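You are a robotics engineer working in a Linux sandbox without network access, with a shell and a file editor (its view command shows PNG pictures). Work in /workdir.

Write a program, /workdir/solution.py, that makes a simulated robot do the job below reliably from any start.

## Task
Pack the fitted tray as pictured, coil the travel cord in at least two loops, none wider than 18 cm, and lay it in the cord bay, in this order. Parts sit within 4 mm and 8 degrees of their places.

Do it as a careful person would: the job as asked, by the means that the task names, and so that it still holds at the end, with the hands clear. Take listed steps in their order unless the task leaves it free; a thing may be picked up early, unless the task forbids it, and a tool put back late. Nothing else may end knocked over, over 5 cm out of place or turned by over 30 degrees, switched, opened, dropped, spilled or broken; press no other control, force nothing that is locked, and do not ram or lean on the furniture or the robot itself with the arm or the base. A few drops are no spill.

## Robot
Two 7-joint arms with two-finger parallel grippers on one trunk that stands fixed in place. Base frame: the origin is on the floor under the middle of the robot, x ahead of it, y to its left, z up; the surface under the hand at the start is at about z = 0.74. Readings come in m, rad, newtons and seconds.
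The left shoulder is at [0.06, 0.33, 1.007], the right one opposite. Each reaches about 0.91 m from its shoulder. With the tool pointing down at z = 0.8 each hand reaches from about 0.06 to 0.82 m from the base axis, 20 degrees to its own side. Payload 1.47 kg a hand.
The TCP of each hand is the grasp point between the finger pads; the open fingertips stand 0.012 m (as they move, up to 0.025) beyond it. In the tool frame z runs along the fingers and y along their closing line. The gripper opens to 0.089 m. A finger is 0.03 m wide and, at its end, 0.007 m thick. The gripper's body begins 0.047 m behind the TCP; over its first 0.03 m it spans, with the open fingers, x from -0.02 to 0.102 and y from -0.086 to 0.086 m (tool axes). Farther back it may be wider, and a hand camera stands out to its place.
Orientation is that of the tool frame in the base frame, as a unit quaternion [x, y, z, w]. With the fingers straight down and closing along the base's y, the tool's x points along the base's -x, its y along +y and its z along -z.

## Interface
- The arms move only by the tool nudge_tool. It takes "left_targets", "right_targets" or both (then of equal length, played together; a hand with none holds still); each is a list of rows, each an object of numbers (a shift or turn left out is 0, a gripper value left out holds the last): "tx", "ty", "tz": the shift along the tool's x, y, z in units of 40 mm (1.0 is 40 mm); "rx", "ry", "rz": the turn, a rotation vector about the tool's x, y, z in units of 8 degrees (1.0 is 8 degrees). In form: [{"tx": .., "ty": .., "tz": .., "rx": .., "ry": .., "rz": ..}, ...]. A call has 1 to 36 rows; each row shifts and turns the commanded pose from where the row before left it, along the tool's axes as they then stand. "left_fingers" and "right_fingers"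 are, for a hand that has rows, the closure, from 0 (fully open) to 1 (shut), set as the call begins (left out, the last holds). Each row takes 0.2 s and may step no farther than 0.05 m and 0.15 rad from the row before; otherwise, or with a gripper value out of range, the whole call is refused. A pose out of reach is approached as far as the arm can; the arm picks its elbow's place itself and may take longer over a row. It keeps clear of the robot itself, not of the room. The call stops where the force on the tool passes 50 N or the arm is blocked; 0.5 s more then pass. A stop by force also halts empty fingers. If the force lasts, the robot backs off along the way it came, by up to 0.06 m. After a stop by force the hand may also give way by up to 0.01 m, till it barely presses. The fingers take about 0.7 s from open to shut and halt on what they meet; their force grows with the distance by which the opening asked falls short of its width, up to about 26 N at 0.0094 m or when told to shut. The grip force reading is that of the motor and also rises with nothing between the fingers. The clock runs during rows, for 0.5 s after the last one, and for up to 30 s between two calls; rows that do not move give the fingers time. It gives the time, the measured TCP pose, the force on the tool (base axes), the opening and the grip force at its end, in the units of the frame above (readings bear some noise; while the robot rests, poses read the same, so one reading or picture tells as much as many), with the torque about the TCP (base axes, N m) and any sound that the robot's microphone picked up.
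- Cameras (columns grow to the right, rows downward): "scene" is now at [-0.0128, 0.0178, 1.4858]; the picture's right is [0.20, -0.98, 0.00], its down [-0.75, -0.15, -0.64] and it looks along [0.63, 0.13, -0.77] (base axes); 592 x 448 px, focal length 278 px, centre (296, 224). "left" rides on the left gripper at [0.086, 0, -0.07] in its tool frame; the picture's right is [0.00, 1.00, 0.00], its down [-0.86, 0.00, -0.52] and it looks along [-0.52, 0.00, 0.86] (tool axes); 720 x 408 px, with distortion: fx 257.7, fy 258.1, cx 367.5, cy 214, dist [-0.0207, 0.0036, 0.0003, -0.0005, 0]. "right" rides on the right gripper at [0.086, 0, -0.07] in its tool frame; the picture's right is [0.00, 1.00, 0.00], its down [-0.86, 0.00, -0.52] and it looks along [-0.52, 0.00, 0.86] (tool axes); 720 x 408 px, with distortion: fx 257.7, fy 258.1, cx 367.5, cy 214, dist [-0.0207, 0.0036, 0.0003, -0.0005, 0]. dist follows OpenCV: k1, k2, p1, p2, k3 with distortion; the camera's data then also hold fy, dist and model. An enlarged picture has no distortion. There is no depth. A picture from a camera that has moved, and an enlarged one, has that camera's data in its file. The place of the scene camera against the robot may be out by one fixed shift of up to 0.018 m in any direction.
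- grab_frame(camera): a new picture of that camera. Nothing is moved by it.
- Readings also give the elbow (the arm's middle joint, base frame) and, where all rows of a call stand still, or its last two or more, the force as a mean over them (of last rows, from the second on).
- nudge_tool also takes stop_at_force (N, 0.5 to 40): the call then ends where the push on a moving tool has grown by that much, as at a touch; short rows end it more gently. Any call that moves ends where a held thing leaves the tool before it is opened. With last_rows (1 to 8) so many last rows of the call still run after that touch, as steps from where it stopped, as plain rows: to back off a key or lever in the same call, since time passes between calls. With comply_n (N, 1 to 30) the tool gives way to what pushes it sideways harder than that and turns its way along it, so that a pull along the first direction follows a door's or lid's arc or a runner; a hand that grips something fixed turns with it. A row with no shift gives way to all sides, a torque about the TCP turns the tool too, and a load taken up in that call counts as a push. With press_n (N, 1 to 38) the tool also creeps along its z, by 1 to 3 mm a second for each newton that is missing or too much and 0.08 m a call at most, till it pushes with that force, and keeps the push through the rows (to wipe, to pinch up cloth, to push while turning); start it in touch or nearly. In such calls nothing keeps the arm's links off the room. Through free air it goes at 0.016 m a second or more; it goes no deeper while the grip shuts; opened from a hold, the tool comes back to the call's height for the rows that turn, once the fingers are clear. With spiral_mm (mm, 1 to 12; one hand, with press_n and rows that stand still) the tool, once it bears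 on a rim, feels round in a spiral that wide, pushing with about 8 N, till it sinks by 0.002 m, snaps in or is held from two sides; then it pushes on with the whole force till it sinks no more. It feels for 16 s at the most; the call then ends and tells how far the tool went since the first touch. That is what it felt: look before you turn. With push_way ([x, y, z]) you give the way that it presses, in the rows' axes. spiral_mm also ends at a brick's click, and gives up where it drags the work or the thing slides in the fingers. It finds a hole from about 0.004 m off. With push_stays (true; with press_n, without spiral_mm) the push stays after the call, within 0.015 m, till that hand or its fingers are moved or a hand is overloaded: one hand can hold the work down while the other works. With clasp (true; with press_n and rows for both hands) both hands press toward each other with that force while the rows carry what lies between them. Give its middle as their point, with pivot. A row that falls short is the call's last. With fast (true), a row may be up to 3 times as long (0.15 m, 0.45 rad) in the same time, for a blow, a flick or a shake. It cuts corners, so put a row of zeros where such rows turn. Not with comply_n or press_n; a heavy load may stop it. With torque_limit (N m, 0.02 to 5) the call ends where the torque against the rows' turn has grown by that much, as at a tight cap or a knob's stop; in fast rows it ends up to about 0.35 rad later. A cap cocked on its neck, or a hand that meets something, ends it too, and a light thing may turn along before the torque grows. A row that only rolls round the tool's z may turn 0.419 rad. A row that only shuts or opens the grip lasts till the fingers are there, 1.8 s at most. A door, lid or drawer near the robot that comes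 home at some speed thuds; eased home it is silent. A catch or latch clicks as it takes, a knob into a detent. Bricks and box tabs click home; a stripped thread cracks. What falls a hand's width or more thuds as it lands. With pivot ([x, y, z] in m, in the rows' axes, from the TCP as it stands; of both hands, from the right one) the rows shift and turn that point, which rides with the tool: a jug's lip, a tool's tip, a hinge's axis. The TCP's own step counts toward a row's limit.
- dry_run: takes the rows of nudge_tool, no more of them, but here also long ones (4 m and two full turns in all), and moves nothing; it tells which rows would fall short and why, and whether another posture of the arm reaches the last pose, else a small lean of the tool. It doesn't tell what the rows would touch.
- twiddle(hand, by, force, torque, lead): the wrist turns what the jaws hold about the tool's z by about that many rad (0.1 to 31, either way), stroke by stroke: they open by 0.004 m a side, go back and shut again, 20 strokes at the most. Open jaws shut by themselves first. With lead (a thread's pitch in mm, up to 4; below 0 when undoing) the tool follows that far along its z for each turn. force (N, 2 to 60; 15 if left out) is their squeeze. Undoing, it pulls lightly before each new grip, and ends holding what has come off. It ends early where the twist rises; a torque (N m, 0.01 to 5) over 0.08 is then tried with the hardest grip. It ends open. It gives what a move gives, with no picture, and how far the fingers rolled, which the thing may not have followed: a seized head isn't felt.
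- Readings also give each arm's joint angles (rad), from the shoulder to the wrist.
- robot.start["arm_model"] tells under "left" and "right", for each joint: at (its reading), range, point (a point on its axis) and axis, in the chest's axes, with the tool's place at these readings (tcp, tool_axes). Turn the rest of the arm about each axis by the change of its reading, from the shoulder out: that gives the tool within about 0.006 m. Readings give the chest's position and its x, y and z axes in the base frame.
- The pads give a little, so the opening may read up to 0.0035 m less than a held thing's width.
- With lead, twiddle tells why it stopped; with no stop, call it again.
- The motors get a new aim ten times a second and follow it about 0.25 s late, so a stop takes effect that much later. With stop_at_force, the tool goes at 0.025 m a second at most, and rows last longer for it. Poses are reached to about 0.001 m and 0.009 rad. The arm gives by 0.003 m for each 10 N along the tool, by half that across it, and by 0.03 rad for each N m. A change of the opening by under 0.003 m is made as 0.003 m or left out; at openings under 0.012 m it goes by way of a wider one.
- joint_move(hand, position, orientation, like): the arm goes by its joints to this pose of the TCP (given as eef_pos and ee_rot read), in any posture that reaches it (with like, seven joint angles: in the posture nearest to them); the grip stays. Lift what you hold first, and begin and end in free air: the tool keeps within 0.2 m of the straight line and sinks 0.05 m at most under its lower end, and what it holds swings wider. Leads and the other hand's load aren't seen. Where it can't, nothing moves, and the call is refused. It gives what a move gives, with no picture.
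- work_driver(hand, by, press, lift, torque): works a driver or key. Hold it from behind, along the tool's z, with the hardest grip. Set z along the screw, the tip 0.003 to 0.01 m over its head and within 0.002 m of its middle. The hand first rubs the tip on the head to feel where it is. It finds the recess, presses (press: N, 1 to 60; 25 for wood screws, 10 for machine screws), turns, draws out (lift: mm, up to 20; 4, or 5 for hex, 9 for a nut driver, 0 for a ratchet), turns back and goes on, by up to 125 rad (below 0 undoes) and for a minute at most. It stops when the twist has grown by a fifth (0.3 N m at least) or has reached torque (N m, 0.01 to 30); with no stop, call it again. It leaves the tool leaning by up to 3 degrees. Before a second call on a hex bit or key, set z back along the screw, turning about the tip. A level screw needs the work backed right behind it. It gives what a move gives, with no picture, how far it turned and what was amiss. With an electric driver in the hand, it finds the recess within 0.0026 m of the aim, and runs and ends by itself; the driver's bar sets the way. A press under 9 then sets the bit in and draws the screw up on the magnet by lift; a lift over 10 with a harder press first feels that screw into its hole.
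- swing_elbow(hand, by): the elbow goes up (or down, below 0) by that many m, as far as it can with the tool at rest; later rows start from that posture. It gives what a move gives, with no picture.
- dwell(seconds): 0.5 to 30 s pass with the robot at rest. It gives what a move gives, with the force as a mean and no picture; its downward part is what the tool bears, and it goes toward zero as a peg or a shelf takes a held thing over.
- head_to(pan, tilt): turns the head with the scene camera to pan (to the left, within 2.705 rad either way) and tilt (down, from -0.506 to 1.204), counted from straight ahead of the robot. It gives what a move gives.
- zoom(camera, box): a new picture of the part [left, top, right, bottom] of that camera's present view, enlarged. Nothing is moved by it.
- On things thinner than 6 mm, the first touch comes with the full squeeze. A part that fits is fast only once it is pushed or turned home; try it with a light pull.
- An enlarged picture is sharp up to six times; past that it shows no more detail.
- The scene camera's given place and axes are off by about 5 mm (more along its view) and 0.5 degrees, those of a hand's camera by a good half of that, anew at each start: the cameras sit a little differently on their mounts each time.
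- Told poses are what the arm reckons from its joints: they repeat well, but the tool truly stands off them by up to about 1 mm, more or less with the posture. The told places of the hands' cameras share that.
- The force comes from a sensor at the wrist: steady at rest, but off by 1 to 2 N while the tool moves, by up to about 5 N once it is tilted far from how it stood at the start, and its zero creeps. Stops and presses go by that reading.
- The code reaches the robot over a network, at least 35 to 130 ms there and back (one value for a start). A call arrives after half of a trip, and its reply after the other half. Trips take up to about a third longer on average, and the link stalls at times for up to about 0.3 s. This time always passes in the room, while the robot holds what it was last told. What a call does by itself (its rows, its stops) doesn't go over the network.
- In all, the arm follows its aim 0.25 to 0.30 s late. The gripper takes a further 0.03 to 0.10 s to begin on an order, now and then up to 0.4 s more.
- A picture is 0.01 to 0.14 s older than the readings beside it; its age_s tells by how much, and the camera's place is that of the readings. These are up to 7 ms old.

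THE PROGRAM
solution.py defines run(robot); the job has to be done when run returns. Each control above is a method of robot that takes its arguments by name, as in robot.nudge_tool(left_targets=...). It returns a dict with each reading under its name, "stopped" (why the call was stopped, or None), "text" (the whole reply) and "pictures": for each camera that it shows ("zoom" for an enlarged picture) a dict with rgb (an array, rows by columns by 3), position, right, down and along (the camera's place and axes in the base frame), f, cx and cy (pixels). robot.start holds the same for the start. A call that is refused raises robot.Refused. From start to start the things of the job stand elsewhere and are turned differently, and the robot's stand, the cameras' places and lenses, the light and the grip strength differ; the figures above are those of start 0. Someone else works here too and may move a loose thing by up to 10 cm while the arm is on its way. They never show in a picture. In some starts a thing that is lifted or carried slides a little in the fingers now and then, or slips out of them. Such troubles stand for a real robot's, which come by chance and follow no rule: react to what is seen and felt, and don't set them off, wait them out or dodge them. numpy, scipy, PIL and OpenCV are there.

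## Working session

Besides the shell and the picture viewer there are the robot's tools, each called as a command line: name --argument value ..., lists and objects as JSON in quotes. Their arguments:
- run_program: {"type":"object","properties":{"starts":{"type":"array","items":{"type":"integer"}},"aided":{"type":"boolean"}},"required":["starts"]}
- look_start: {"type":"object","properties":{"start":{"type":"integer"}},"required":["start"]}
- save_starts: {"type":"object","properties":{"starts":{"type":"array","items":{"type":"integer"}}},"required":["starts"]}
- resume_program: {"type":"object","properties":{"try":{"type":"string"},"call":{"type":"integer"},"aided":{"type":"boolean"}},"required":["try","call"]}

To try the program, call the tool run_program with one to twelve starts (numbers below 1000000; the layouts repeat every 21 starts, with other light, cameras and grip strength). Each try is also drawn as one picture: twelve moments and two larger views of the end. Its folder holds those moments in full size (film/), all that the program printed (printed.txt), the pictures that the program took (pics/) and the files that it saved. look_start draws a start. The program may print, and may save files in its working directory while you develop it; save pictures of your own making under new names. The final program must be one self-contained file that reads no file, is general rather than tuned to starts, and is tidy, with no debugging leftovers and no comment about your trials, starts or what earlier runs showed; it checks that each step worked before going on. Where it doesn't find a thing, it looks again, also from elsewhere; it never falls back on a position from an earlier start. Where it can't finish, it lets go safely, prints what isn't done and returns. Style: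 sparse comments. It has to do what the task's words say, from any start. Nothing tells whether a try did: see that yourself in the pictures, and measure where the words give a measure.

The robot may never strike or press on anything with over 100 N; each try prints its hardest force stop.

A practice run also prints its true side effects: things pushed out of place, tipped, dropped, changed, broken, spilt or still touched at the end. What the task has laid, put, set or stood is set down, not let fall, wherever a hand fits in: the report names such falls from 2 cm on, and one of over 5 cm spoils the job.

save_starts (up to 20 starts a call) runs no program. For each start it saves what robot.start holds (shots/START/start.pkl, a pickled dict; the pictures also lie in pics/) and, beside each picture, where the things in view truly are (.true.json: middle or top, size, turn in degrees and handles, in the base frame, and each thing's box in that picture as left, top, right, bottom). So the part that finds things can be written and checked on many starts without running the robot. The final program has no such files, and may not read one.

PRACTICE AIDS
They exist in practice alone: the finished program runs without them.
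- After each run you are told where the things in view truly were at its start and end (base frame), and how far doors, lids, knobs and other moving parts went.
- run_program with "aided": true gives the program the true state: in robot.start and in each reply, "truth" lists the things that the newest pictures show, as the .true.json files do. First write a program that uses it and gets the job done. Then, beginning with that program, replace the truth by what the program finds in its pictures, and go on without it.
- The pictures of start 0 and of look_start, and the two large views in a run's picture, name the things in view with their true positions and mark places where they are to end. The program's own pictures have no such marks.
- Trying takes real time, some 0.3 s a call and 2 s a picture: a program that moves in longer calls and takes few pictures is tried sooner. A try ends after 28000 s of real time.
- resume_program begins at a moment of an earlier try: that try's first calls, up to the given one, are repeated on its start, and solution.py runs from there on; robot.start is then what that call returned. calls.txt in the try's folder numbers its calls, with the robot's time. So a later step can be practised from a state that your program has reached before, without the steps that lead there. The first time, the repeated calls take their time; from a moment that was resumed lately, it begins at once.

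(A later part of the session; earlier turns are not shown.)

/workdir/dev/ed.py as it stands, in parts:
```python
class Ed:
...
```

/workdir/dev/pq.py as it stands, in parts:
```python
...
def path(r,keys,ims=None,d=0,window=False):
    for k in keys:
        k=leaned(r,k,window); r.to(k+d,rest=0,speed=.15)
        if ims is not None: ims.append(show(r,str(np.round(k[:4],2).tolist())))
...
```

```bash
cd /workdir && cat dev/src/10_arm.py && cat dev/src/90_main.py && cat dev/sum.sh && sh dev/sum.sh 059
```

```text
# ---------------------------------------------------------------- arms

def tip_depth(gap):
    """How far the fingertips stand beyond the TCP at this opening."""
    return np.sqrt(0.055 ** 2 - (gap / 2 - 0.009) ** 2) - 0.03004


class Chain:
    """Kinematics of one arm, for many postures at once."""

    def __init__(self, start, side):
        model = start["arm_model"][side]
        origin, axes = np.array(start["chest position"]), np.array(start["chest axes"])
        self.at = np.array(model["at"])
        self.low, self.high = np.array(model["range"]).T
        self.points = origin + np.array(model["point"]) @ axes
        self.axes = unit(np.array(model["axis"]) @ axes)
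        self.tcp = origin + np.array(model["tcp"]) @ axes
        self.tool = turn(rotvec((np.array(model["tool_axes"]) @ axes).T))
        self.cross = np.array([np.cross(np.eye(3), a) for a in self.axes])
        self.shoulder = self.points[0]

    def forward(self, q):
        q = np.atleast_2d(q)
        R, t = np.tile(np.eye(3), (len(q), 1, 1)), np.zeros((len(q), 3))
        points, axes = np.zeros((2, len(q), 7, 3))
        for i, K in enumerate(self.cross):
            points[:, i], axes[:, i] = R @ self.points[i] + t, R @ self.axes[i]
            d = (q[:, i] - self.at[i])[:, None, None]
            R = R @ (np.eye(3) + np.sin(d) * K + (1 - np.cos(d)) * (K @ K))
            t = points[:, i] - R @ self.points[i]
        return R @ self.tcp + t, R @ self.tool, points, axes

    def near_enough(self, p, R):
        """A quick test that leaves out poses far beyond the arm's reach."""
        return np.linalg.norm(p - 0.247 * R[:, :, 2] - self.shoulder, axis=1) < 0.73

    def inverse(self, p, R, q=None, steps=40, swivel=0.0):
        """Joint angles with the elbow high, and how far they miss the pose."""
        p, R = np.atleast_2d(p), np.reshape(R, (-1, 3, 3))
        if q is None:
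            q = np.tile([0, 0.3, 0, 1.5, 0, 1.3, 0], (len(p), 1))
            q[:, 0] = np.sign(self.axes[0, 2]) * heading(p - self.shoulder)
            _, Q, _, axes = self.forward(q)
            Q = turn(np.cross(Q[:, :, 2], R[:, :, 2])) @ Q
            sine = (np.cross(Q[:, :, 0], R[:, :, 0]) * R[:, :, 2]).sum(1) * (axes[:, 6, 2] * -1).round()
            q[:, 6] = np.arctan2(sine, (Q[:, :, 0] * R[:, :, 0]).sum(1))
        q = np.array(np.broadcast_to(q, (len(p), 7)))
        for i in range(steps):
            t, Q, points, axes = self.forward(q)
            miss = np.c_[p - t, 0.3 * rotvec(R @ Q.transpose(0, 2, 1))]
            Jt = np.concatenate([np.cross(axes, t[:, None] - points), 0.3 * axes], 2)
            J = Jt.transpose(0, 2, 1)
            wish = np.zeros_like(q)
            wish[:, 2] = 0.3 * (swivel - q[:, 2]) * (i < steps - 8)
            rest = miss[..., None] - J @ wish[..., None]
            step = wish + (Jt @ np.linalg.solve(J @ Jt + 4e-4 * np.eye(6), rest))[..., 0]
            step *= np.minimum(1, 0.4 / (np.abs(step).max(1, keepdims=True) + 1e-9))
            q = np.clip(q + step, self.low + 0.05, self.high - 0.05)
        return q, np.linalg.norm(miss, axis=1)


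class Link:
    """The robot together with its newest readings."""

    def __init__(self, robot):
        self.robot, self.reading = robot, dict(robot.start)

    def call(self, control, **arguments):
        try:
            reply = getattr(self.robot, control)(**arguments)
        except self.robot.Refused as refusal:
            raise Trouble(f"{control} was refused: {refusal}") from None
        self.reading.update(reply)
        return reply


class Hand:
    def __init__(self, link, side):
        self.link, self.side = link, side
        self.chain = Chain(link.reading, side)
        self.mount, self.tint = np.zeros(6), None

    def read(self, name):
        return np.array(self.link.reading[f"{self.side}_{name}"], float)

    @property
    def p(self):
        return self.read("eef_pos")

    @property
    def R(self):
        return Rot.from_quat(self.read("ee_rot")).as_matrix()

    @property
    def gap(self):
        return float(self.read("finger_gap"))

    def rows(self, poses, step=0.035):
        p, R, rows = self.p, self.R, []
        for q, Q in poses:
            spin = rotvec(R.T @ Q)
            n = max(1, int(np.ceil(max(np.linalg.norm(q - p) / step, np.linalg.norm(spin) / 0.135))))
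            for i in range(n):
                values = np.r_[(q - p) @ R @ turn(spin * i / n) / 0.04, np.degrees(spin) / 8] / n
                rows.append(dict(zip(("tx", "ty", "tz", "rx", "ry", "rz"), values.tolist())))
            p, R = q, Q
        return rows

    def follow(self, poses, step=0.035, **options):
        """Move through the poses; gives the reason if the move was stopped."""
        rows = self.rows(poses, step)
        for i in range(0, len(rows), 36):
            reply = self.link.call("nudge_tool", **{f"{self.side}_targets": rows[i:i + 36]}, **options)
            if reply["stopped"]:
                return reply["stopped"]
        return None

    def move(self, p, R=None, step=0.035, **options):
        return self.follow([(np.array(p, float), self.R if R is None else R)], step, **options)

    def jump(self, p, R, like=None):
        """Go to a pose in free air by the joints."""
        if like is None:
            q, miss = self.chain.inverse(p, R)
            if miss[0] > 0.002:
                raise Trouble("a pose is out of reach")
            like = q[0]
        reply = self.link.call("joint_move", hand=self.side, position=np.array(p, float).tolist(),
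                               orientation=Rot.from_matrix(R).as_quat().tolist(), like=like.tolist())
        if reply["stopped"]:
            raise Trouble(f"the {self.side} arm was stopped: {reply['stopped']}")

    def fingers(self, gap):
        closure = float(np.clip(1 - gap / FULL_GAP, 0, 1))
        self.link.call("nudge_tool", **{f"{self.side}_targets": [{}], f"{self.side}_fingers": closure})
        return self.gap

    def look(self, point=None, size=0.1):
        """An undistorted picture: the whole view, or enlarged round a point."""
        box = [0, 0, 720, 408]
        if point is not None:
            c = ((point - self.p) @ self.R - CAMERA_AT) @ CAMERA_AXES
            half = np.clip(129 * size / c[2], 34, 204) * vec(720 / 408, 1)
            middle = np.clip(vec(367, 214) + 258 * c[:2] / c[2], half, vec(720, 408) - half)
            box = np.r_[middle - half, middle + half].round().astype(int).tolist()
        picture = self.link.call("zoom", camera=self.side, box=box)["pictures"]["zoom"]
        return View(picture, self.p, self.gap, self.mount, self.tint)


# ---------------------------------------------------------------- the job

def withdraw(bench):
    """Set down whatever a hand still holds, and take both hands clear."""
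    for hand in bench.hands:
        try:
            if hand.gap > 0.0025 and hand.read("gripper_force") > 15:
                hand.move(vec(*hand.p[:2], PLUG_GRIP), step=0.005, stop_at_force=4)
                bench.release(hand, hand.gap + OPENING)
            bench.park(hand)
        except Trouble as trouble:
            print(trouble)


def run(robot):
    bench, done = Coiler(robot), []
    try:
        bench.survey()
        for name in ORDER:
            bench.pack(name)
            done.append(name)
        bench.coil()
        bench.tidy_coil()
        done.append("cord")
        bench.check_parts([name for name in ORDER if name != "spray"])
        print("The tray is packed and the cord is coiled in its bay.")
    except Trouble as trouble:
        print(f"Stopped because {trouble}. Not done:", ", ".join(n for n in [*ORDER, "cord"] if n not in done) or "the last check")
    finally:
        withdraw(bench)
for d in runs/$1_*; do echo "== ${d#runs/} $(awk '/PACKED/{f=1} f' $d/log.txt | grep -E '^trace' | tail -n +2 | sed -E 's/.*\] ([0-9.]+) ([0-9.]+) \[([0-9.]+) *\] \[([0-9.]+) *\] \[.*\] \[(.*)\] \[(.*)\].*/(f\3 t\4 a\6)/' | head -4 | cut -c1-40| tr '\n' ' ')"; awk '/PACKED/{f=1} f' $d/log.txt | grep -E '^(touch|pinch|lead |coiled|tuck|straddle|TROUBLE|strays)' | awk '{if($1=="pinch")printf "%s%d/%d ",($4>0?"~":""),$2*10000,$3; else if($1=="touch") printf "T%s ",substr($2,4); else if($1=="lead") printf "L "; else if($1=="straddle") printf "S(%s,%s) ",$2*1000,$3*1000;else if($1=="tuck") printf "TUCK "; else if($1=="strays") printf "s%s ",$2; else if($1=="TROUBLE") printf "%s ",$0; else printf "C[%s %s %s] ",$5,$6,$7}' | cut -c1-520; done
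== 059_start20 (f0.6249 t0.0639 a86.7) 
TROUBLE the plug is nowhere to be seen 378 #121 T402 47/27 S(-36,12) T402 43/27 L s0 C[2.32 [0.1545 0.1438]] TUCK C[2.29 [0.1446 0.1543]] 
== 059_start45 (f0.6328 t0.0579 a86.7) 
T403 64/9 ~64/9 ~64/8 72/4 ~72/4 ~72/4 47/20 S(-43,12) T405 80/14 76/20 84/21 84/21 84/20 80/20 84/21 84/21 84/18 84/20 84/20 84/15 84/21 L s0 C[2.28 [0.1572 0.1619]] TUCK C[2.25 [0.1454 0.1505]] TUCK C[2.25 [0.156 0.1684]] TUCK C[2.28 [0.1561 0.1746]] TUCK C[2.28 [0.1561 0.18] 
== 059_start54 (f0.6249 t0.0659 a86.7) 
T405 60/11 ~60/11 ~60/12 45/26 S(-38,12) T406 45/26 L s0 C[2.29 [0.1584 0.1432]] 
== 059_start55 (f0.6249 t0.0639 a81.5) 
T406 47/28 S(-41,12) T404 47/8 ~47/8 ~47/7 47/25 L s0 C[2.25 [0.153 0.1595]] TUCK C[2.31 [0.1523 0.159] 
== 059_start61 (f0.6269 t0.0639 a81.5) 
T406 47/22 S(-39,12) T406 44/21 L s0 C[2.22 [0.1446 0.1552]] TUCK C[2.28 [0.1476 0.1544]] 
== 059_start63 (f0.6249 t0.0679 a86.7) 
T408 64/10 ~64/10 ~64/10 72/4 ~72/3 ~72/4 47/21 S(-53,12) T411 84/21 84/15 68/22 ~68/22 ~68/21 84/10 76/21 68/17 ~68/17 ~68/17 76/21 84/10 72/13 ~72/13 ~72/13 72/21 ~72/21 ~72/22 76/21 68/12 ~68/12 ~68/12 76/22 L s0 C[2.26 [0.1737 0.167] TUCK C[1.99 [0.2226 0.1953]] C[1.8 [0.1558 0.2238]] 
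== 059_start64 (f0.6269 t0.0639 a81.5) 
T405 44/27 S(-36,12) T408 64/2 ~64/2 ~64/2 44/27 L s0 C[2.26 [0.1577 0.142] 
== 059_start65 (f0.6309 t0.0599 a85.2) 
T403 47/28 S(-36,12) T4 44/28 L s0 C[2.28 [0.162 0.1401]] 
== 059_start66 (f0.6289 t0.0639 a83.7) 
T39 47/27 S(-36,12) T389 44/28 L s0 C[2.32 [0.1469 0.1536]] TUCK C[2.33 [0.1468 0.1542]] 
== 059_start67 (f0.6309 t0.0559 a85.2) 
T408 59/12 ~59/12 ~59/12 69/5 ~69/5 ~69/5 50/16 ~50/17 S(-38,12) T411 43/28 L s0 C[2.28 [0.1552 0.1465]] 
== 059_start68 (f0.6269 t0.0619 a86.7) 
T402 47/27 S(-38,12) T401 43/27 L s0 C[2.29 [0.1487 0.1579]] 
== 059_start69 (f0.6309 t0.0639 a86.7) 
T404 52/4 ~52/5 ~52/4 47/18 S(-39,12) T402 44/27 L s0 C[2.29 [0.1485 0.1482]] 
```

```bash
cd /workdir && cat dev/src/58_pack.py; cat dev/e_all.py; cat dev/shim.py
```

```text
# ---------------------------------------------------------------- packing

PLACES = {  # x, y, height and yaw in the tray's frame
    "diffuser": (0.010, 0.048, 0.005, 0), "nozzle": (0.090, 0.150, 0.005, 90), "adapter": (0.090, 0.085, 0.005, 90),
    "spray": (0.090, 0.028, 0.005, 0), "cap": (0.090, 0.028, 0.0543, 0), "brush": (0.085, -0.096, 0.005, -90),
    "dryer": (-0.1106, 0.139, 0.041, 0)}
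BAY = vec(-0.039, -0.098, FLOOR)
BAY_HALF = vec(0.080, 0.084)
SPARE_SPOTS = box_points((-0.18, -0.09, 0, 0.08), (-0.27, -0.34, -0.41), [TABLE])
HOVER = 0.06
DRYER_DETOUR = vec((-0.125, 0.27, 0.81), (-0.245, 0.19, 0.81), (-0.245, -0.06, 0.81))  # draws its cord off the tray
OPENING = 0.013
FEELING = np.r_[[vec(0, 0, 0)], 0.003 * yawed(np.arange(6) * np.pi / 3)[:, :, 0]]
ANY = range(0, 360, 12)
HOLDS = {  # headings of the hand on the upright part, the width gripped, and how low the fingers go
    "diffuser": [(ANY, 0.051, 0.037)],
    "nozzle": [((90, 270), 0.056, 0.028)],
    "adapter": [((0, 180), 0.032, 0.027), ((90, 270), 0.038, 0.027)],
    "spray": [(ANY, 0.028, 0.022)],
    "cap": [(ANY, 0.028, 0.004)],
}
ROUGH_HOLDS = {"nozzle": [(ANY, 0.056, 0.003)], "adapter": [(ANY, 0.048, 0.012)]}  # good enough to fetch it
# Parts that are held off their middle may sag: the point held, the greatest angle, and the hinge at their heavy end.
Sag = collections.namedtuple("Sag", "pad most heel axis")
SAGS = {"dryer": Sag(vec(0.054, 0, 0) + 0.058 * HANDLE_WAY, 0.95, vec(0.07, 0, 0), vec(1, 0, 0)),
        "brush": Sag(vec(-0.015, 0, 0.0155), 0.65, vec(0.073, 0, 0), vec(0, 1, 0))}
Plan = collections.namedtuple("Plan", "cost hand grip width goal twist route", defaults=[None])


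def grip(pad, R, width, depth, cost):
    """The tool pose whose fingertips stand depth beyond the point pad, with the width gripped and its cost."""
    return frame(pad - R[:, 2] * (tip_depth(width) - depth), R), width, cost


def grips(name, rough=False):
    """Grips in the part's own frame."""
    def across(pad, yaws, rolls, width, depth):
        return [grip(pad, aim(yaw, pitch) @ turn([roll, 0, 0]), width, depth - 0.011 * abs(roll), 2 * abs(roll) + abs(pitch))
                for yaw in yaws for pitch in np.radians([-12, 0, 12]) for roll in np.radians(rolls)]

    def upright(holds, extra):
        return [grip(UP * (low + 0.009 * np.cos(pitch) + 0.015 * abs(np.sin(pitch))) - short * yawed(yaw)[:, 0],
                     aim(yaw, pitch), width, 0.009, extra + 2 * pitch ** 2 + 200 * short)
                for yaws, width, low in holds for yaw in np.radians(yaws) for pitch in np.radians([-15, -8, *range(0, 61, 6)])
                for short in ((0, 0.005) if pitch > 0.7 else (0,))]

    if name == "dryer":
        return across(SAGS[name].pad, [heading(HANDLE_WAY)], range(-16, 17, 4), 0.0357, 0.011)
    if name == "brush":
        return across(SAGS[name].pad, (0, np.pi), range(-36, 37, 4), 0.016, 0.009)
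    return upright(HOLDS[name], 0) + upright(ROUGH_HOLDS.get(name, []) if rough else [], 0.7)


def lying_grips(name, T, yaws, pitches):
    """Grips from above across the body of a fallen part, in its own frame."""
    points, ways = np.concatenate(SHAPES[name]), []
    middle = moved(T, 0.45 * points[:, 2].max() * UP)
    for yaw, pitch, ahead, high in itertools.product(yaws, np.radians(pitches), (0, 0.005, 0.01), (0, 0.004, 0.008)):
        R = aim(yaw, pitch)
        pad = middle + ahead * yawed(yaw)[:, 0] + high * UP
        G, width, cost = grip(pad, R, round(np.ptp(moved(T, points) @ R[:, 1]), 3), 0.009, 60 * (ahead + high))
        ways.append((np.linalg.solve(T, G), width, cost))
    return ways


def sagged(name, held, count=1, most=None):
    """Poses in the tool's axes of a held part as it pivots between the pads, its heavy end down."""
    if name not in SAGS:
        return [held]
    pad, heel = moved(held, SAGS[name].pad), moved(held, SAGS[name].heel)
    angles = np.linspace(0, SAGS[name].most if most is None else most, count + 1) * np.sign(pad - heel)[0]
    return [hinged(pad, vec(0, angle, 0)) @ held for angle in angles]


def laying(name, plan, held):
    """Tool poses that set a part down: one, or if it sags, several that lay it on its heavy end and then flat."""
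    if name not in SAGS:
        return [plan.goal @ np.linalg.inv(held)]
    sag, level = SAGS[name], np.linalg.inv(plan.grip)
    angle = rotvec(held[:3, :3] @ level[:3, :3].T)[1] * np.sign(moved(level, sag.pad) - moved(level, sag.heel))[0]
    poses = sagged(name, held, int(np.ceil(angle / 0.1)) if angle > 0.08 else 0, -angle)
    turns = [rotvec(poses[-1][:3, :3].T @ T[:3, :3]) @ sag.axis for T in poses]
    return [plan.goal @ hinged(sag.heel, angle * sag.axis) @ np.linalg.inv(T) for T, angle in zip(poses, turns)]


def spun(T, angles):
    return [T @ frame(0, yawed(angle)) for angle in angles]


def effort(hand, relief, poses, gaps):
    """The cost of working at these tool poses (infinite if out of reach or too tight), and the turn of the wrist."""
    cost, wound = np.full(len(poses), np.inf), np.zeros(len(poses))
    for gap in np.unique(gaps):
        i = np.flatnonzero((gaps == gap) & (poses[:, 2, 2] < -0.3) & hand.chain.near_enough(poses[:, :3, 3], poses[:, :3, :3]))
        i = i[relief.hand(poses[i, :3, 3], poses[i, :3, :3], gap, 0.004) > 0.0012]
        if not len(i):
            continue
        p, R = poses[i, :3, 3], poses[i, :3, :3]
        tight = sum(relief.hand(p - 0.015 * R[:, :, 2], R, gap, r) < 0.002 for r in (0.008, 0.016, 0.028))
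        q, miss = hand.chain.inverse(p + 0.002 * outward(hand, p), R)
        miss += hand.chain.inverse(p + HOVER * UP, R, q, 16)[1]
        stretch = np.minimum(hand.chain.inverse(p + 0.02 * outward(hand, p), R, q, 16)[1], 0.02)
        fine = (miss < 0.001) & (np.abs(q[:, 6]) < 2.75) & (relief.arm(hand.chain.forward(q)[2]) > 0)
        cost[i] = np.where(fine, 0.3 * tight + 80 * stretch + 0.02 * q[:, 6] ** 2 + 0.3 * q[:, 4] ** 2, np.inf)
        wound[i] = np.sign(hand.chain.axes[0, 2]) * (q[:, 0] + q[:, 2] - q[:, 6])
    return cost, wound


class Packer(Surveyor):
    """Picks the parts up and sets them down."""

    cord_trails = True

    def plans(self, name, T, goals, ways):
        """Plans to take a part from T to one of the goals with one of the grips; the best first."""
        relief, (G, widths, costs) = self.room.relief(name), map(np.array, zip(*ways))
        found = []
        for hand in self.hands:
            take, before = effort(hand, relief, T @ G, widths + OPENING)
            best = np.argsort(take + costs)[:min(np.isfinite(take).sum(), 60)]
            for goal in goals if len(best) else ():
                leave, after = effort(hand, relief, goal @ G[best], widths[best] + 0.008)
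                spin = after - before[best] + wrap(spin_of(goal[:3, :3] @ T[:3, :3].T) - after + before[best])
                total = take[best] + costs[best] + leave + 0.1 * spin ** 2
                found += [Plan(c, hand, G[i], widths[i], goal, s) for c, i, s in zip(total, best, spin) if np.isfinite(c)]
        return sorted(found, key=lambda plan: plan.cost)

    def route(self, name, plan, start, end):
        """Tool poses that carry the part as low as may be between two tool poses, or None."""
        relief, hand, a, b = self.room.relief(name), plan.hand, start[:3, 3], end[:3, 3]
        load = np.concatenate([moved(T, np.concatenate(SHAPES[name])[::2]) for T in sagged(name, np.linalg.inv(plan.grip))])
        spin = plan.twist + wrap(spin_of(end[:3, :3] @ start[:3, :3].T) - plan.twist)
        tilt = rotvec(yawed(-spin) @ end[:3, :3] @ start[:3, :3].T)
        tumbling = np.linalg.norm(tilt) > 0.9
        lines = [[a, a + at * (b - a) + bow * unit(np.cross(UP, b - a)), b]
                 for bow in (0, 0.04, -0.04, 0.08, -0.08, 0.13, -0.13) for at in (0.3, 0.5, 0.7)]
        if name == "dryer" and self.cord_trails:
            lines = [[a, *from_tray(self.room.tray, DRYER_DETOUR), b]]
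        ways = []
        for line in lines:
            p = resample(np.array(line), min(0.015, (np.linalg.norm(b - a) + 0.01) / (30 if tumbling else 4 + 4 * abs(spin))))
            u = np.linspace(0, 1, len(p))
            R = yawed(spin * u) @ turn(np.outer(u ** 2 if tumbling else np.minimum(3 * u, 1), tilt)) @ start[:3, :3]
            need = 0.012 - np.minimum(relief.above(p, R, load, 0.012), relief.hand(p, R, plan.width, 0.012))
            lift = maximum_filter1d(need.clip(0.015), 5)
            ways.append((lift.mean() + lift.max() + 0.003 * len(p), p + np.outer(lift, UP), R))
        for _, p, R in sorted(ways, key=lambda way: way[0])[:8]:
            q, miss = hand.chain.inverse(p, R)
            if p[:, 2].max() < 1.0 and miss.max() < 0.001 and relief.arm(hand.chain.forward(q)[2]).min() > 0:
                return list(zip(p, R))
        return None

    def workable(self, name, T, plans):
        routed = (plan._replace(route=self.route(name, plan, T @ plan.grip, plan.goal @ plan.grip)) for plan in plans[:12])
        return next((plan for plan in routed if plan.route), None)

    def upright_plans(self, name, T):
        """Plans that bring a part to its place, or else to the cord bay for a better grip."""
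        twists, place = np.arange(0, 2 * np.pi, PERIODS.get(name, np.pi / 12)), self.place(name)
        plan = self.workable(name, T, self.plans(name, T, spun(place, twists), grips(name)))
        options, staged = [plan] if plan else [], np.linalg.norm(to_tray(self.room.tray, T[:3, 3]) - BAY) < 0.02
        if name == "dryer" or plan and (plan.cost < 1.5 or staged):
            return options
        for yaw in np.arange(0, PERIODS.get(name, 0.1), np.pi / 6):
            stop = frame(from_tray(self.room.tray, BAY), yawed(yaw))
            onward = self.plans(name, stop, spun(place, twists), grips(name))
            if onward:
                options += [way._replace(cost=way.cost + 0.5 * onward[0].cost)
                            for way in self.plans(name, T, spun(stop, twists), grips(name, True))]
        return options

    def fallen_plans(self, name, T):
        """Plans that turn a fallen part toward upright on the bare table, or else lay it there for a better grip."""
        spots = np.r_[[moved(T, MIDDLES[name])], from_tray(self.room.tray, SPARE_SPOTS)] * [1, 1, 0] + TABLE * UP
        spots = spots[self.room.relief(name).at(spots, 0.04) < TABLE + 0.001]
        spots = spots[np.argsort(np.linalg.norm(spots - T[:3, 3], axis=1))[:3]]
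        yaws = [heading(T[:3, 2])] if T[2, 2] > -0.85 else heading(T[:3, 0]) + np.arange(4) * np.pi / 2
        options = []
        for yaw in yaws:
            R = turn(-min(np.arccos(0.999 * T[2, 2]), np.pi / 2) * yawed(yaw)[:, 1]) @ T[:3, :3]
            goals = [grounded(name, Q @ R, spot) for spot in spots for Q in yawed(np.arange(8) * np.pi / 4)]
            options += self.plans(name, T, goals, lying_grips(name, T, [yaw], range(-34, -17, 4)))
        goals = [grounded(name, yawed(side - yaws[0]) @ T[:3, :3], spot) for spot in spots[1:] for side in (-np.pi / 2, np.pi / 2)]
        for quarters, extra in (((0, 2), 3), ((1, 3), 6)):  # across it, or end to end
            ways = lying_grips(name, T, yaws[0] + np.array(quarters) * np.pi / 2, range(-24, 49, 12))
            options += [way._replace(cost=way.cost + extra) for way in self.plans(name, T, goals, ways)]
        return options

    def plan(self, name, T):
        options = self.fallen_plans(name, T) if name in FALLS and fallen(T) else self.upright_plans(name, T)
        plan = self.workable(name, T, sorted(options, key=lambda way: way.cost))
        if not plan:
            raise Trouble(f"the {name} cannot be reached")
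        return plan

    def seated(self, name):
        T, place = self.room.parts[name], self.place(name)
        off = moved(T, MIDDLES[name]) - moved(place, MIDDLES[name])
        twist = wrap(spin_of(T[:3, :3] @ place[:3, :3].T), PERIODS[name]) if name in PERIODS else 0
        log("seated?", name, off * 1000, round(np.degrees(twist), 1))  #D
        return np.linalg.norm(off) < 0.0045 and abs(twist) < np.radians(7) and T[2, 2] > np.cos(np.radians(7))

    def pick(self, name, plan):
        """Close the hand on the part; gives the part's pose in the tool's axes."""
        hand, parts = plan.hand, self.room.parts
        tool, before = parts[name] @ plan.grip, parts[name]
        self.go(hand, tool[:3, 3] + HOVER * UP, tool[:3, :3])
        hand.fingers(plan.width + OPENING)
        view = hand.look(moved(before, MIDDLES[name]), 0.2)
        if not self.confirm(name, [view]) or np.abs(parts[name] - before)[:3, 3].max() > 0.006:
            raise Trouble(f"the {name} has been moved")
        tool = parts[name] @ plan.grip
        p, R = tool[:3, 3], tool[:3, :3]
        near = p - 0.015 * R[:, 2]
        hand.move(vec(*near[:2], hand.p[2]), R)
        if hand.follow([(near, R), (p, R)], stop_at_force=6):
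            self.upset.add(name)
            hand.move(hand.p + HOVER * UP)
            raise Trouble(f"the fingers met something beside the {name}")
        hand.fingers(0)
        log("gripped", name, hand.side, round(hand.gap, 4), plan.width, (hand.p - p) * 1000, hand.read("gripper_force"))  #D
        if not 0.62 * plan.width < hand.gap < plan.width + 0.004:
            self.upset.add(name)
            self.release(hand, plan.width + OPENING)
            raise Trouble(f"the grip on the {name} is wrong")
        held = np.linalg.solve(frame(hand.p, hand.R), parts[name])
        held[1, 3] = np.linalg.inv(plan.grip)[1, 3]
        return held

    def release(self, hand, gap):
        hand.fingers(gap)
        back = hand.p - 0.015 * hand.R[:, 2]
        hand.follow([(back, hand.R), (back + (HOVER - 0.015) * UP, hand.R)])

    def in_hand(self, name, hand, poses):
        """The held part's pose in the tool's axes, fitted to a new picture from each of these."""
        tool = frame(hand.p, hand.R)
        view = hand.look(moved(tool @ poses[0], MIDDLES[name]), 0.16)
        T, score = best_fit(name, [tool @ T for T in poses], [view], vec(0.004, 0.001, 0.004, 0, 0.1, 0), (5, 3, 2, 1.5, 1.5), about=tool)
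        log("in hand", (np.linalg.solve(tool, T) - poses[0])[:3, 3] * 1000, np.degrees(rotvec(tool[:3, :3].T @ T[:3, :3] @ poses[0][:3, :3].T)[1]).round(1), round(score, 2))  #D
        return np.linalg.solve(tool, T)

    def carry(self, name, hand, poses, **options):
        """Move with a part in the hand, and notice if it is lost."""
        parts = self.room.parts
        held = np.linalg.solve(frame(hand.p, hand.R), parts[name])
        stop = hand.follow(poses, **options)
        parts[name] = frame(hand.p, hand.R) @ held
        if hand.gap < 0.004 or "left the tool" in (stop or ""):
            log("LOST", name, stop, hand.gap, parts[name][:3, 3])  #D
            middle = moved(parts[name], MIDDLES[name])
            parts[name] = grounded(name, parts[name][:3, :3], vec(*middle[:2], FLOOR if self.room.on_tray(middle) else TABLE))
            self.upset.add(name)
            hand.move(hand.p + HOVER * UP)
            raise Trouble(f"the {name} slipped out of the fingers")
        return stop

    def convey(self, name, hand, route):
        """Carry a part along its route till it is held up or slides to a thinner place; gives the way come, if so."""
        gap, stage = hand.gap, 2 if name == "spray" else len(route)
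        for i in range(0, len(route), stage):
            stop = self.carry(name, hand, route[i:i + stage])
            if stop or hand.gap < gap - 0.005:
                log("SLID", name, stop, hand.gap)  #D
                return route[:i + 1 + np.argmin([np.linalg.norm(p - hand.p) for p, _ in route[i:i + stage]])]
        return None

    def set_down(self, name, plan, held):
        """Lower the part by touch; where it bears on a rim, try a little to the side. Tells if it went down."""
        hand, tools = plan.hand, laying(name, plan, held)
        p, R, high = tools[0][:3, 3], tools[0][:3, :3], []
        for shift in FEELING[:1] if name in SAGS else [*FEELING, None]:
            at = p + (FEELING[np.argmin(np.array(high) - 0.002 * (np.arange(len(high)) == 0))] if shift is None else shift)
            self.carry(name, hand, [(vec(*at[:2], max(hand.p[2] + 0.004 * bool(high), p[2] + 0.02)), R), (at + 0.02 * UP, R)], stop_at_force=6)
            self.carry(name, hand, [(at - 0.004 * UP, R)], step=0.002, stop_at_force=4)
            high.append(hand.p[2] - p[2])
            log("down", len(tools), (hand.p - p) * 1000, hand.read("wrist_force"))  #D
            if high[-1] < 0.0055:
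                break
        if name in SAGS and high[-1] < 0.025 and (len(tools) > 1 or high[-1] > 0.002):
            self.carry(name, hand, [(T[:3, 3], T[:3, :3]) for T in tools], step=0.003, stop_at_force=12)
            high.append(hand.p[2] - tools[-1][2, 3])
            log("laid", (hand.p - tools[-1][:3, 3]) * 1000, hand.read("wrist_force"))  #D
        if high[-1] > 0.0105:
            return False
        if name == "cap" and plan.goal[2, 3] > RIM:
            for force in (16, 24):
                self.carry(name, hand, [(hand.p - 0.012 * UP, R)], step=0.001, stop_at_force=force)
                log("push", force, (hand.p - p) * 1000, hand.read("wrist_force"))  #D
                if hand.p[2] - p[2] < high[-1] - 0.0011:
                    break
            hand.move(vec(*at[:2], hand.p[2] + 0.0005), R)
        return True

    def transfer(self, name, plan):
        """Take a part to the plan's goal, or else back to where it was."""
        hand, parts = plan.hand, self.room.parts
        held = self.pick(name, plan)
        start, before, first = (hand.p, hand.R), parts[name], self.in_hand(name, hand, [held])
        route = self.route(name, plan, frame(*start), plan.goal @ np.linalg.inv(held)) or plan.route
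        route = route[:1] + route[1::2] + route[-1:]
        back = self.convey(name, hand, route)
        log("carried", "lift", round(max(p[2] for p, _ in route) - start[0][2], 3), round(hand.gap, 4), hand.read("wrist_force"))  #D
        if not back:
            second = self.in_hand(name, hand, sagged(name, first, 8))
            slide = second @ np.linalg.inv(first)
            if np.abs(second - first)[:3, 3].max() > 0.0035 or np.linalg.norm(rotvec(slide[:3, :3])) > 0.08:
                held = slide @ held
            if not self.set_down(name, plan, held) and self.room.on_tray(plan.goal[:3, 3]):
                back = route
        if back:
            self.carry(name, hand, [(p + 0.02 * UP, R) for p, R in back[::-1]])
            self.carry(name, hand, [start], step=0.004, stop_at_force=9 if name in SAGS else 4)
        if back or fallen(before):
            self.upset.add(name)
        parts[name] = before if back else plan.goal
        self.cord_trails &= name != "dryer" or bool(back)
        self.release(hand, plan.width + 0.008)
        if back:
            self.refit_tray(self.tour(self.right, self.room.tray, RIGHT_TRAY))
            raise Trouble(f"the {name} had to be put back")

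    def pack(self, name):
        for _ in range(12):
            try:
                T = self.locate(name)
                if self.seated(name):
                    return
                plan = self.plan(name, T)
                log("plan", name, plan.hand.side, round(plan.cost, 2), "tilt", round(np.degrees(np.arccos(-0.9999 * (T @ plan.grip)[2, 2]))), "spin", round(np.degrees(plan.twist)), plan.goal[:3, 3], NCALL[0])  #D
                self.transfer(name, plan)
            except Trouble as trouble:
                print(trouble)
                log("TROUBLE", trouble, NCALL[0])  #D
        raise Trouble(f"the {name} is not in its place")

    def check_parts(self, names):
        """Look the packed parts over, and put right what has shifted."""
        views = self.tour(self.right, self.room.tray, RIGHT_TRAY) + self.tour(self.left, self.room.tray, LEFT_TRAY)
        self.refit_tray(views)
        for name in names:
            if not (self.confirm(name, views) and self.seated(name)):
                self.pack(name)


_run=run
def run(robot):
    import traceback
    global Coiler
    shim(robot); b=Coiler(robot); spy(b); C=Coiler; Coiler=lambda r: b; co=b.coil
    def coil(): keep(b); log('PACKED at call', NCALL[0]); co()
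    b.coil=coil
    try: _run(robot)
    except Exception: print(traceback.format_exc()[-600:])
    finally: Coiler=C; dump(); keep(b)
import pickle
def shim(robot):
    if 'arm_model' not in robot.start:
        r = robot.dwell(seconds=0.5); robot.start.update({k: v for k, v in r.items() if k != 'pictures'})
        robot.start['chest position'] = [0, 0, 0]; robot.start['chest axes'] = np.eye(3); robot.start['arm_model'] = {}
        for h, g in (('left', 1), ('right', -1)):
            y = .33 * g
            robot.start['arm_model'][h] = dict(at=[0] * 7, range=[[-3.05433, 3.05433], [-2.02458, 2.05949], [-3.05433, 3.05433], [-0.05236, 3.15905], [-3.05433, 3.05433], [-1.65806, 3.10669], [-3.05433, 3.05433]],
                 point=[[.06, y, 1.007], [.06, y, 1.007], [.06, y, 1.3], [.1125, y, 1.3], [.035, y, 1.6425], [.035, y, 1.6425], [-.041, y, 1.7395]],
                 axis=[[0, 0, -g], [0, 1., 0]] * 3 + [[0, 0, -g]], tcp=[-.041, y, 1.8893], tool_axes=np.diag([-1., -1, 1]))
SAVED = []; TAG = ['']
_init = View.__init__
def _keep(self, picture, tcp, gap, mount, tint=None):
    _init(self, picture, tcp, gap, mount, tint); self.n = len(SAVED)
    SAVED.append(dict(picture, tcp=tcp, gap=gap, mount=np.array(mount), tint=tint, tag=TAG[0]))
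View.__init__ = _keep
def dump(): pickle.dump(SAVED, open('pics.pkl', 'wb'))
CAL0 = {'left': np.array([-2.0, 0.8, -8.1, 0.7, -0.3, 2.3]) / 1000, 'right': np.array([-3.2, -0.4, 3.5, -0.3, -0.9, -4.3]) / 1000}
np.set_printoptions(precision=4, suppress=True, linewidth=200)
def log(*a): print(*[np.round(x, 4 if np.abs(x).max() < 1.0 else 1) if isinstance(x, np.ndarray) and x.size else x[:18] + '..' + x[30:75] if isinstance(x, str) and x.startswith('stopped') else x for x in a], f'#{len(SAVED)}', file=open('log.txt', 'a'), flush=True)
def keep(b): pickle.dump((b.room.tray, b.room.parts, b.left.mount, b.left.tint, b.right.mount, b.right.tint, b.room.seen, b.room.walls), open('room.pkl', 'wb'))
TN={'diffuser':'diffuser bowl','nozzle':'styling nozzle','adapter':'plug adapter','spray':'heat spray','cap':'heat spray cap','brush':'round brush','dryer':'blue travel dryer','plug':'travel dryer plug','tray':'fitted tray'}
def truth(b, name):
    t = b.link.reading.get('truth') or []; t = t['things'] if isinstance(t, dict) else t
    return next((x for x in t if x['name'] == TN[name]), None)
def spy(b):
    cf = b.confirm
    def confirm(name, views, *a):
        out = cf(name, views, *a); t = truth(b, name)
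        if t and not out: log('TRUEAT', name, t['centre'], t['tilt'], t['yaw'])
        return out
    b.confirm = confirm
NCALL = [0]
_call = Link.call
def counted(self, control, **a): NCALL[0] += 1; return _call(self, control, **a)
Link.call = counted
```

```bash
cd /workdir && python3 - <<'E'
import sys; sys.path.insert(0,'dev')
from ed import Ed
e=Ed('57_look.py') if False else None
E
cat dev/ed.py; cat dev/t_p.py; awk '/PACKED/{f=1} f' runs/059_start45/log.txt | cut -c1-190 | grep -v '^pinch' | tail -50
```

```text
class Ed:
    def __init__(s,f): s.f='/workdir/dev/src/'+f; s.s=open(s.f).read()
    def rep(s,a,b):
        assert s.s.count(a)==1,(s.s.count(a),a); s.s=s.s.replace(a,b); return s
    def between(s,a,b,new):
        i=s.s.index(a); j=s.s.index(b,i) if b else len(s.s); s.s=s.s[:i]+new+s.s[j:]; return s
    def save(s): open(s.f,'w').write(s.s)
import sys; sys.path.insert(0,'/workdir/dev')
from lib import *
ims=[]
for item in sys.argv[1].split():
    run,idx=item.split(':'); vs=load(run)
    for i in eval('['+idx+']'):
        im=np.ascontiguousarray(vs[i].raw['rgb']).copy(); cv2.putText(im,f'{run[-2:]} {i}',(5,25),0,.8,(255,0,0),2); ims.append(im)
mont(ims,int(sys.argv[2]),size=int(sys.argv[3]))
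PACKED at call 325 #88
plug? [-0.1359 -0.3487  0.749 ] -20.0 0.3 #92
plug at [-0.1359 -0.3498  0.749 ] -19.0 0.45 #94
trace 0.7 0.55 end [-0.1741 -0.3352  0.7417] -23.0 -19.0 #94
plug [0.5891 0.0503 0.    ] 0.77 #95
stroke None [ 0.1 -0.4  0.8 40. ] [0.2 0.2 1.3] 0.3 [-0.1  0.9  0.1  1.2 -0.1  1.  -0.7] 0.026 #95
plug at [ 0.0672 -0.3937  0.749 ] 16.0 0.49 #97
plug [-0.5089  0.1307  0.    ] 0.87 #98
stroke None [ -0.3  -0.2   0.8 244. ] [0.4 1.9 0.7] 0.3 [-0.6 -0.2  1.2  2.8  0.4  0.5 -0.9] 0.0252 #98
plug at [-0.3499 -0.2368  0.749 ] -120.0 0.63 #102
trace 0.69 0.52 end [-0.3296 -0.2019  0.7494] 240.0 240.0 [0.6328] [0.0579] [ 0.3905 -0.107   0.7429] [-118.1] [86.7] #102
touch 0.7403 #102
stroke None [ -0.2  -0.3   0.9 -85. ] [-0.5 -0.  -1. ] 0.4 [-0.2  0.5  0.5  1.7  2.9 -1.   1.9] 0.0048 #102
stroke None [ -0.2  -0.1   0.8 185. ] [0.4201 0.4082 0.6   ] 0.4 [ 0.2  0.3  0.4  2.3 -0.2  0.6  0.7] 0.0048 #102
lower [-221.7  -83.8  785.   185.1] [[60, -24, 23], [31, -20, 29]] #104
stroke None [ -0.2  -0.1   0.8 185.1] [ 0.4414 -0.3449 -0.8   ] 0.3 [ 0.3  0.4  0.4  2.1 -0.2  0.6  0.7] 0.0048 #104
lower [-212.9  -65.7  777.   185.1] [[38, 2, 22], [10, 1, 34]] #106
stroke None [ -0.2  -0.1   0.8 185.1] [-0.2435 -0.6661 -0.5   ] 0.4 [ 0.3  0.5  0.4  2.  -0.3  0.7  0.8] 0.0048 #106
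straddle -0.043 0.012 #107
touch 0.7405 #108
stroke None [ -0.2  -0.1   0.8 200. ] [-0.3 -1.4 -0.7] 0.4 [ 0.5  0.5  0.3  1.9 -0.5  0.9  0.7] 0.008 #108
lead [27.8 49.7 34.6] 17 0.054 0.008 472 #110
stroke None [ -0.1  -0.1   0.9 337. ] [-0.2082  0.8756  0.8564] 0.2 [ 0.   0.5  0.6  1.9 -0.7  0.7 -1.7] 0.008 #110
strays 0 #111
stroke None [ -0.1  -0.2   0.8 339. ] [ 0.0755  0.0669 -0.6   ] 0.3 [-0.1  0.8  0.6  1.7 -0.5  0.9 -2. ] 0.008 #111
refit tray [-2.1 -1.  -6.5] 0.84 #116
coiled? 0.84 0.52 turns 2.28 [0.1572 0.1619] z 0.765 0.783 [-0.0404 -0.1642  0.7798] out 0.0213 80 #116
tuck [ 0.1 -0.1  0.8 91.7] 0.026 [-1.   0.2  3.7] 0.0044 #116
refit tray [2.2 0.3 9.1] 0.83 #120
coiled? 0.84 0.46 turns 2.25 [0.1454 0.1505] z 0.768 0.789 [-0.0288 -0.1795  0.777 ] out 0.011 80 #120
tuck [ 0.1 -0.1  0.8 88.6] 0.026 [-0.0008  0.6253  0.1299] 0.0044 #120
refit tray [ 2.7 -0.2 10.5] 0.86 #124
coiled? 0.88 0.6 turns 2.25 [0.156  0.1684] z 0.76 0.772 [-0.0397 -0.1564  0.757 ] out 0.0088 25 #124
tuck [-0.  -0.2  0.8 -2.6] 0.026 [-0.199  -0.0702  0.2856] 0.0048 #124
refit tray [ 0.0292 -0.1058  0.2131] 0.86 #128
coiled? 0.88 0.72 turns 2.28 [0.1561 0.1746] z 0.759 0.771 [-0.0448 -0.1668  0.747 ] out 0.011 35 #128
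tuck [ 0.1 -0.1  0.8 90.2] 0.026 [-0.3296 -0.1506 -0.028 ] 0.0048 #128
refit tray [ 2.3 -0.1  7.1] 0.87 #132
coiled? 0.88 0.71 turns 2.28 [0.1561 0.18  ] z 0.76 0.768 [-0.0454 -0.1637  0.7559] out 0.0137 36 #132
```

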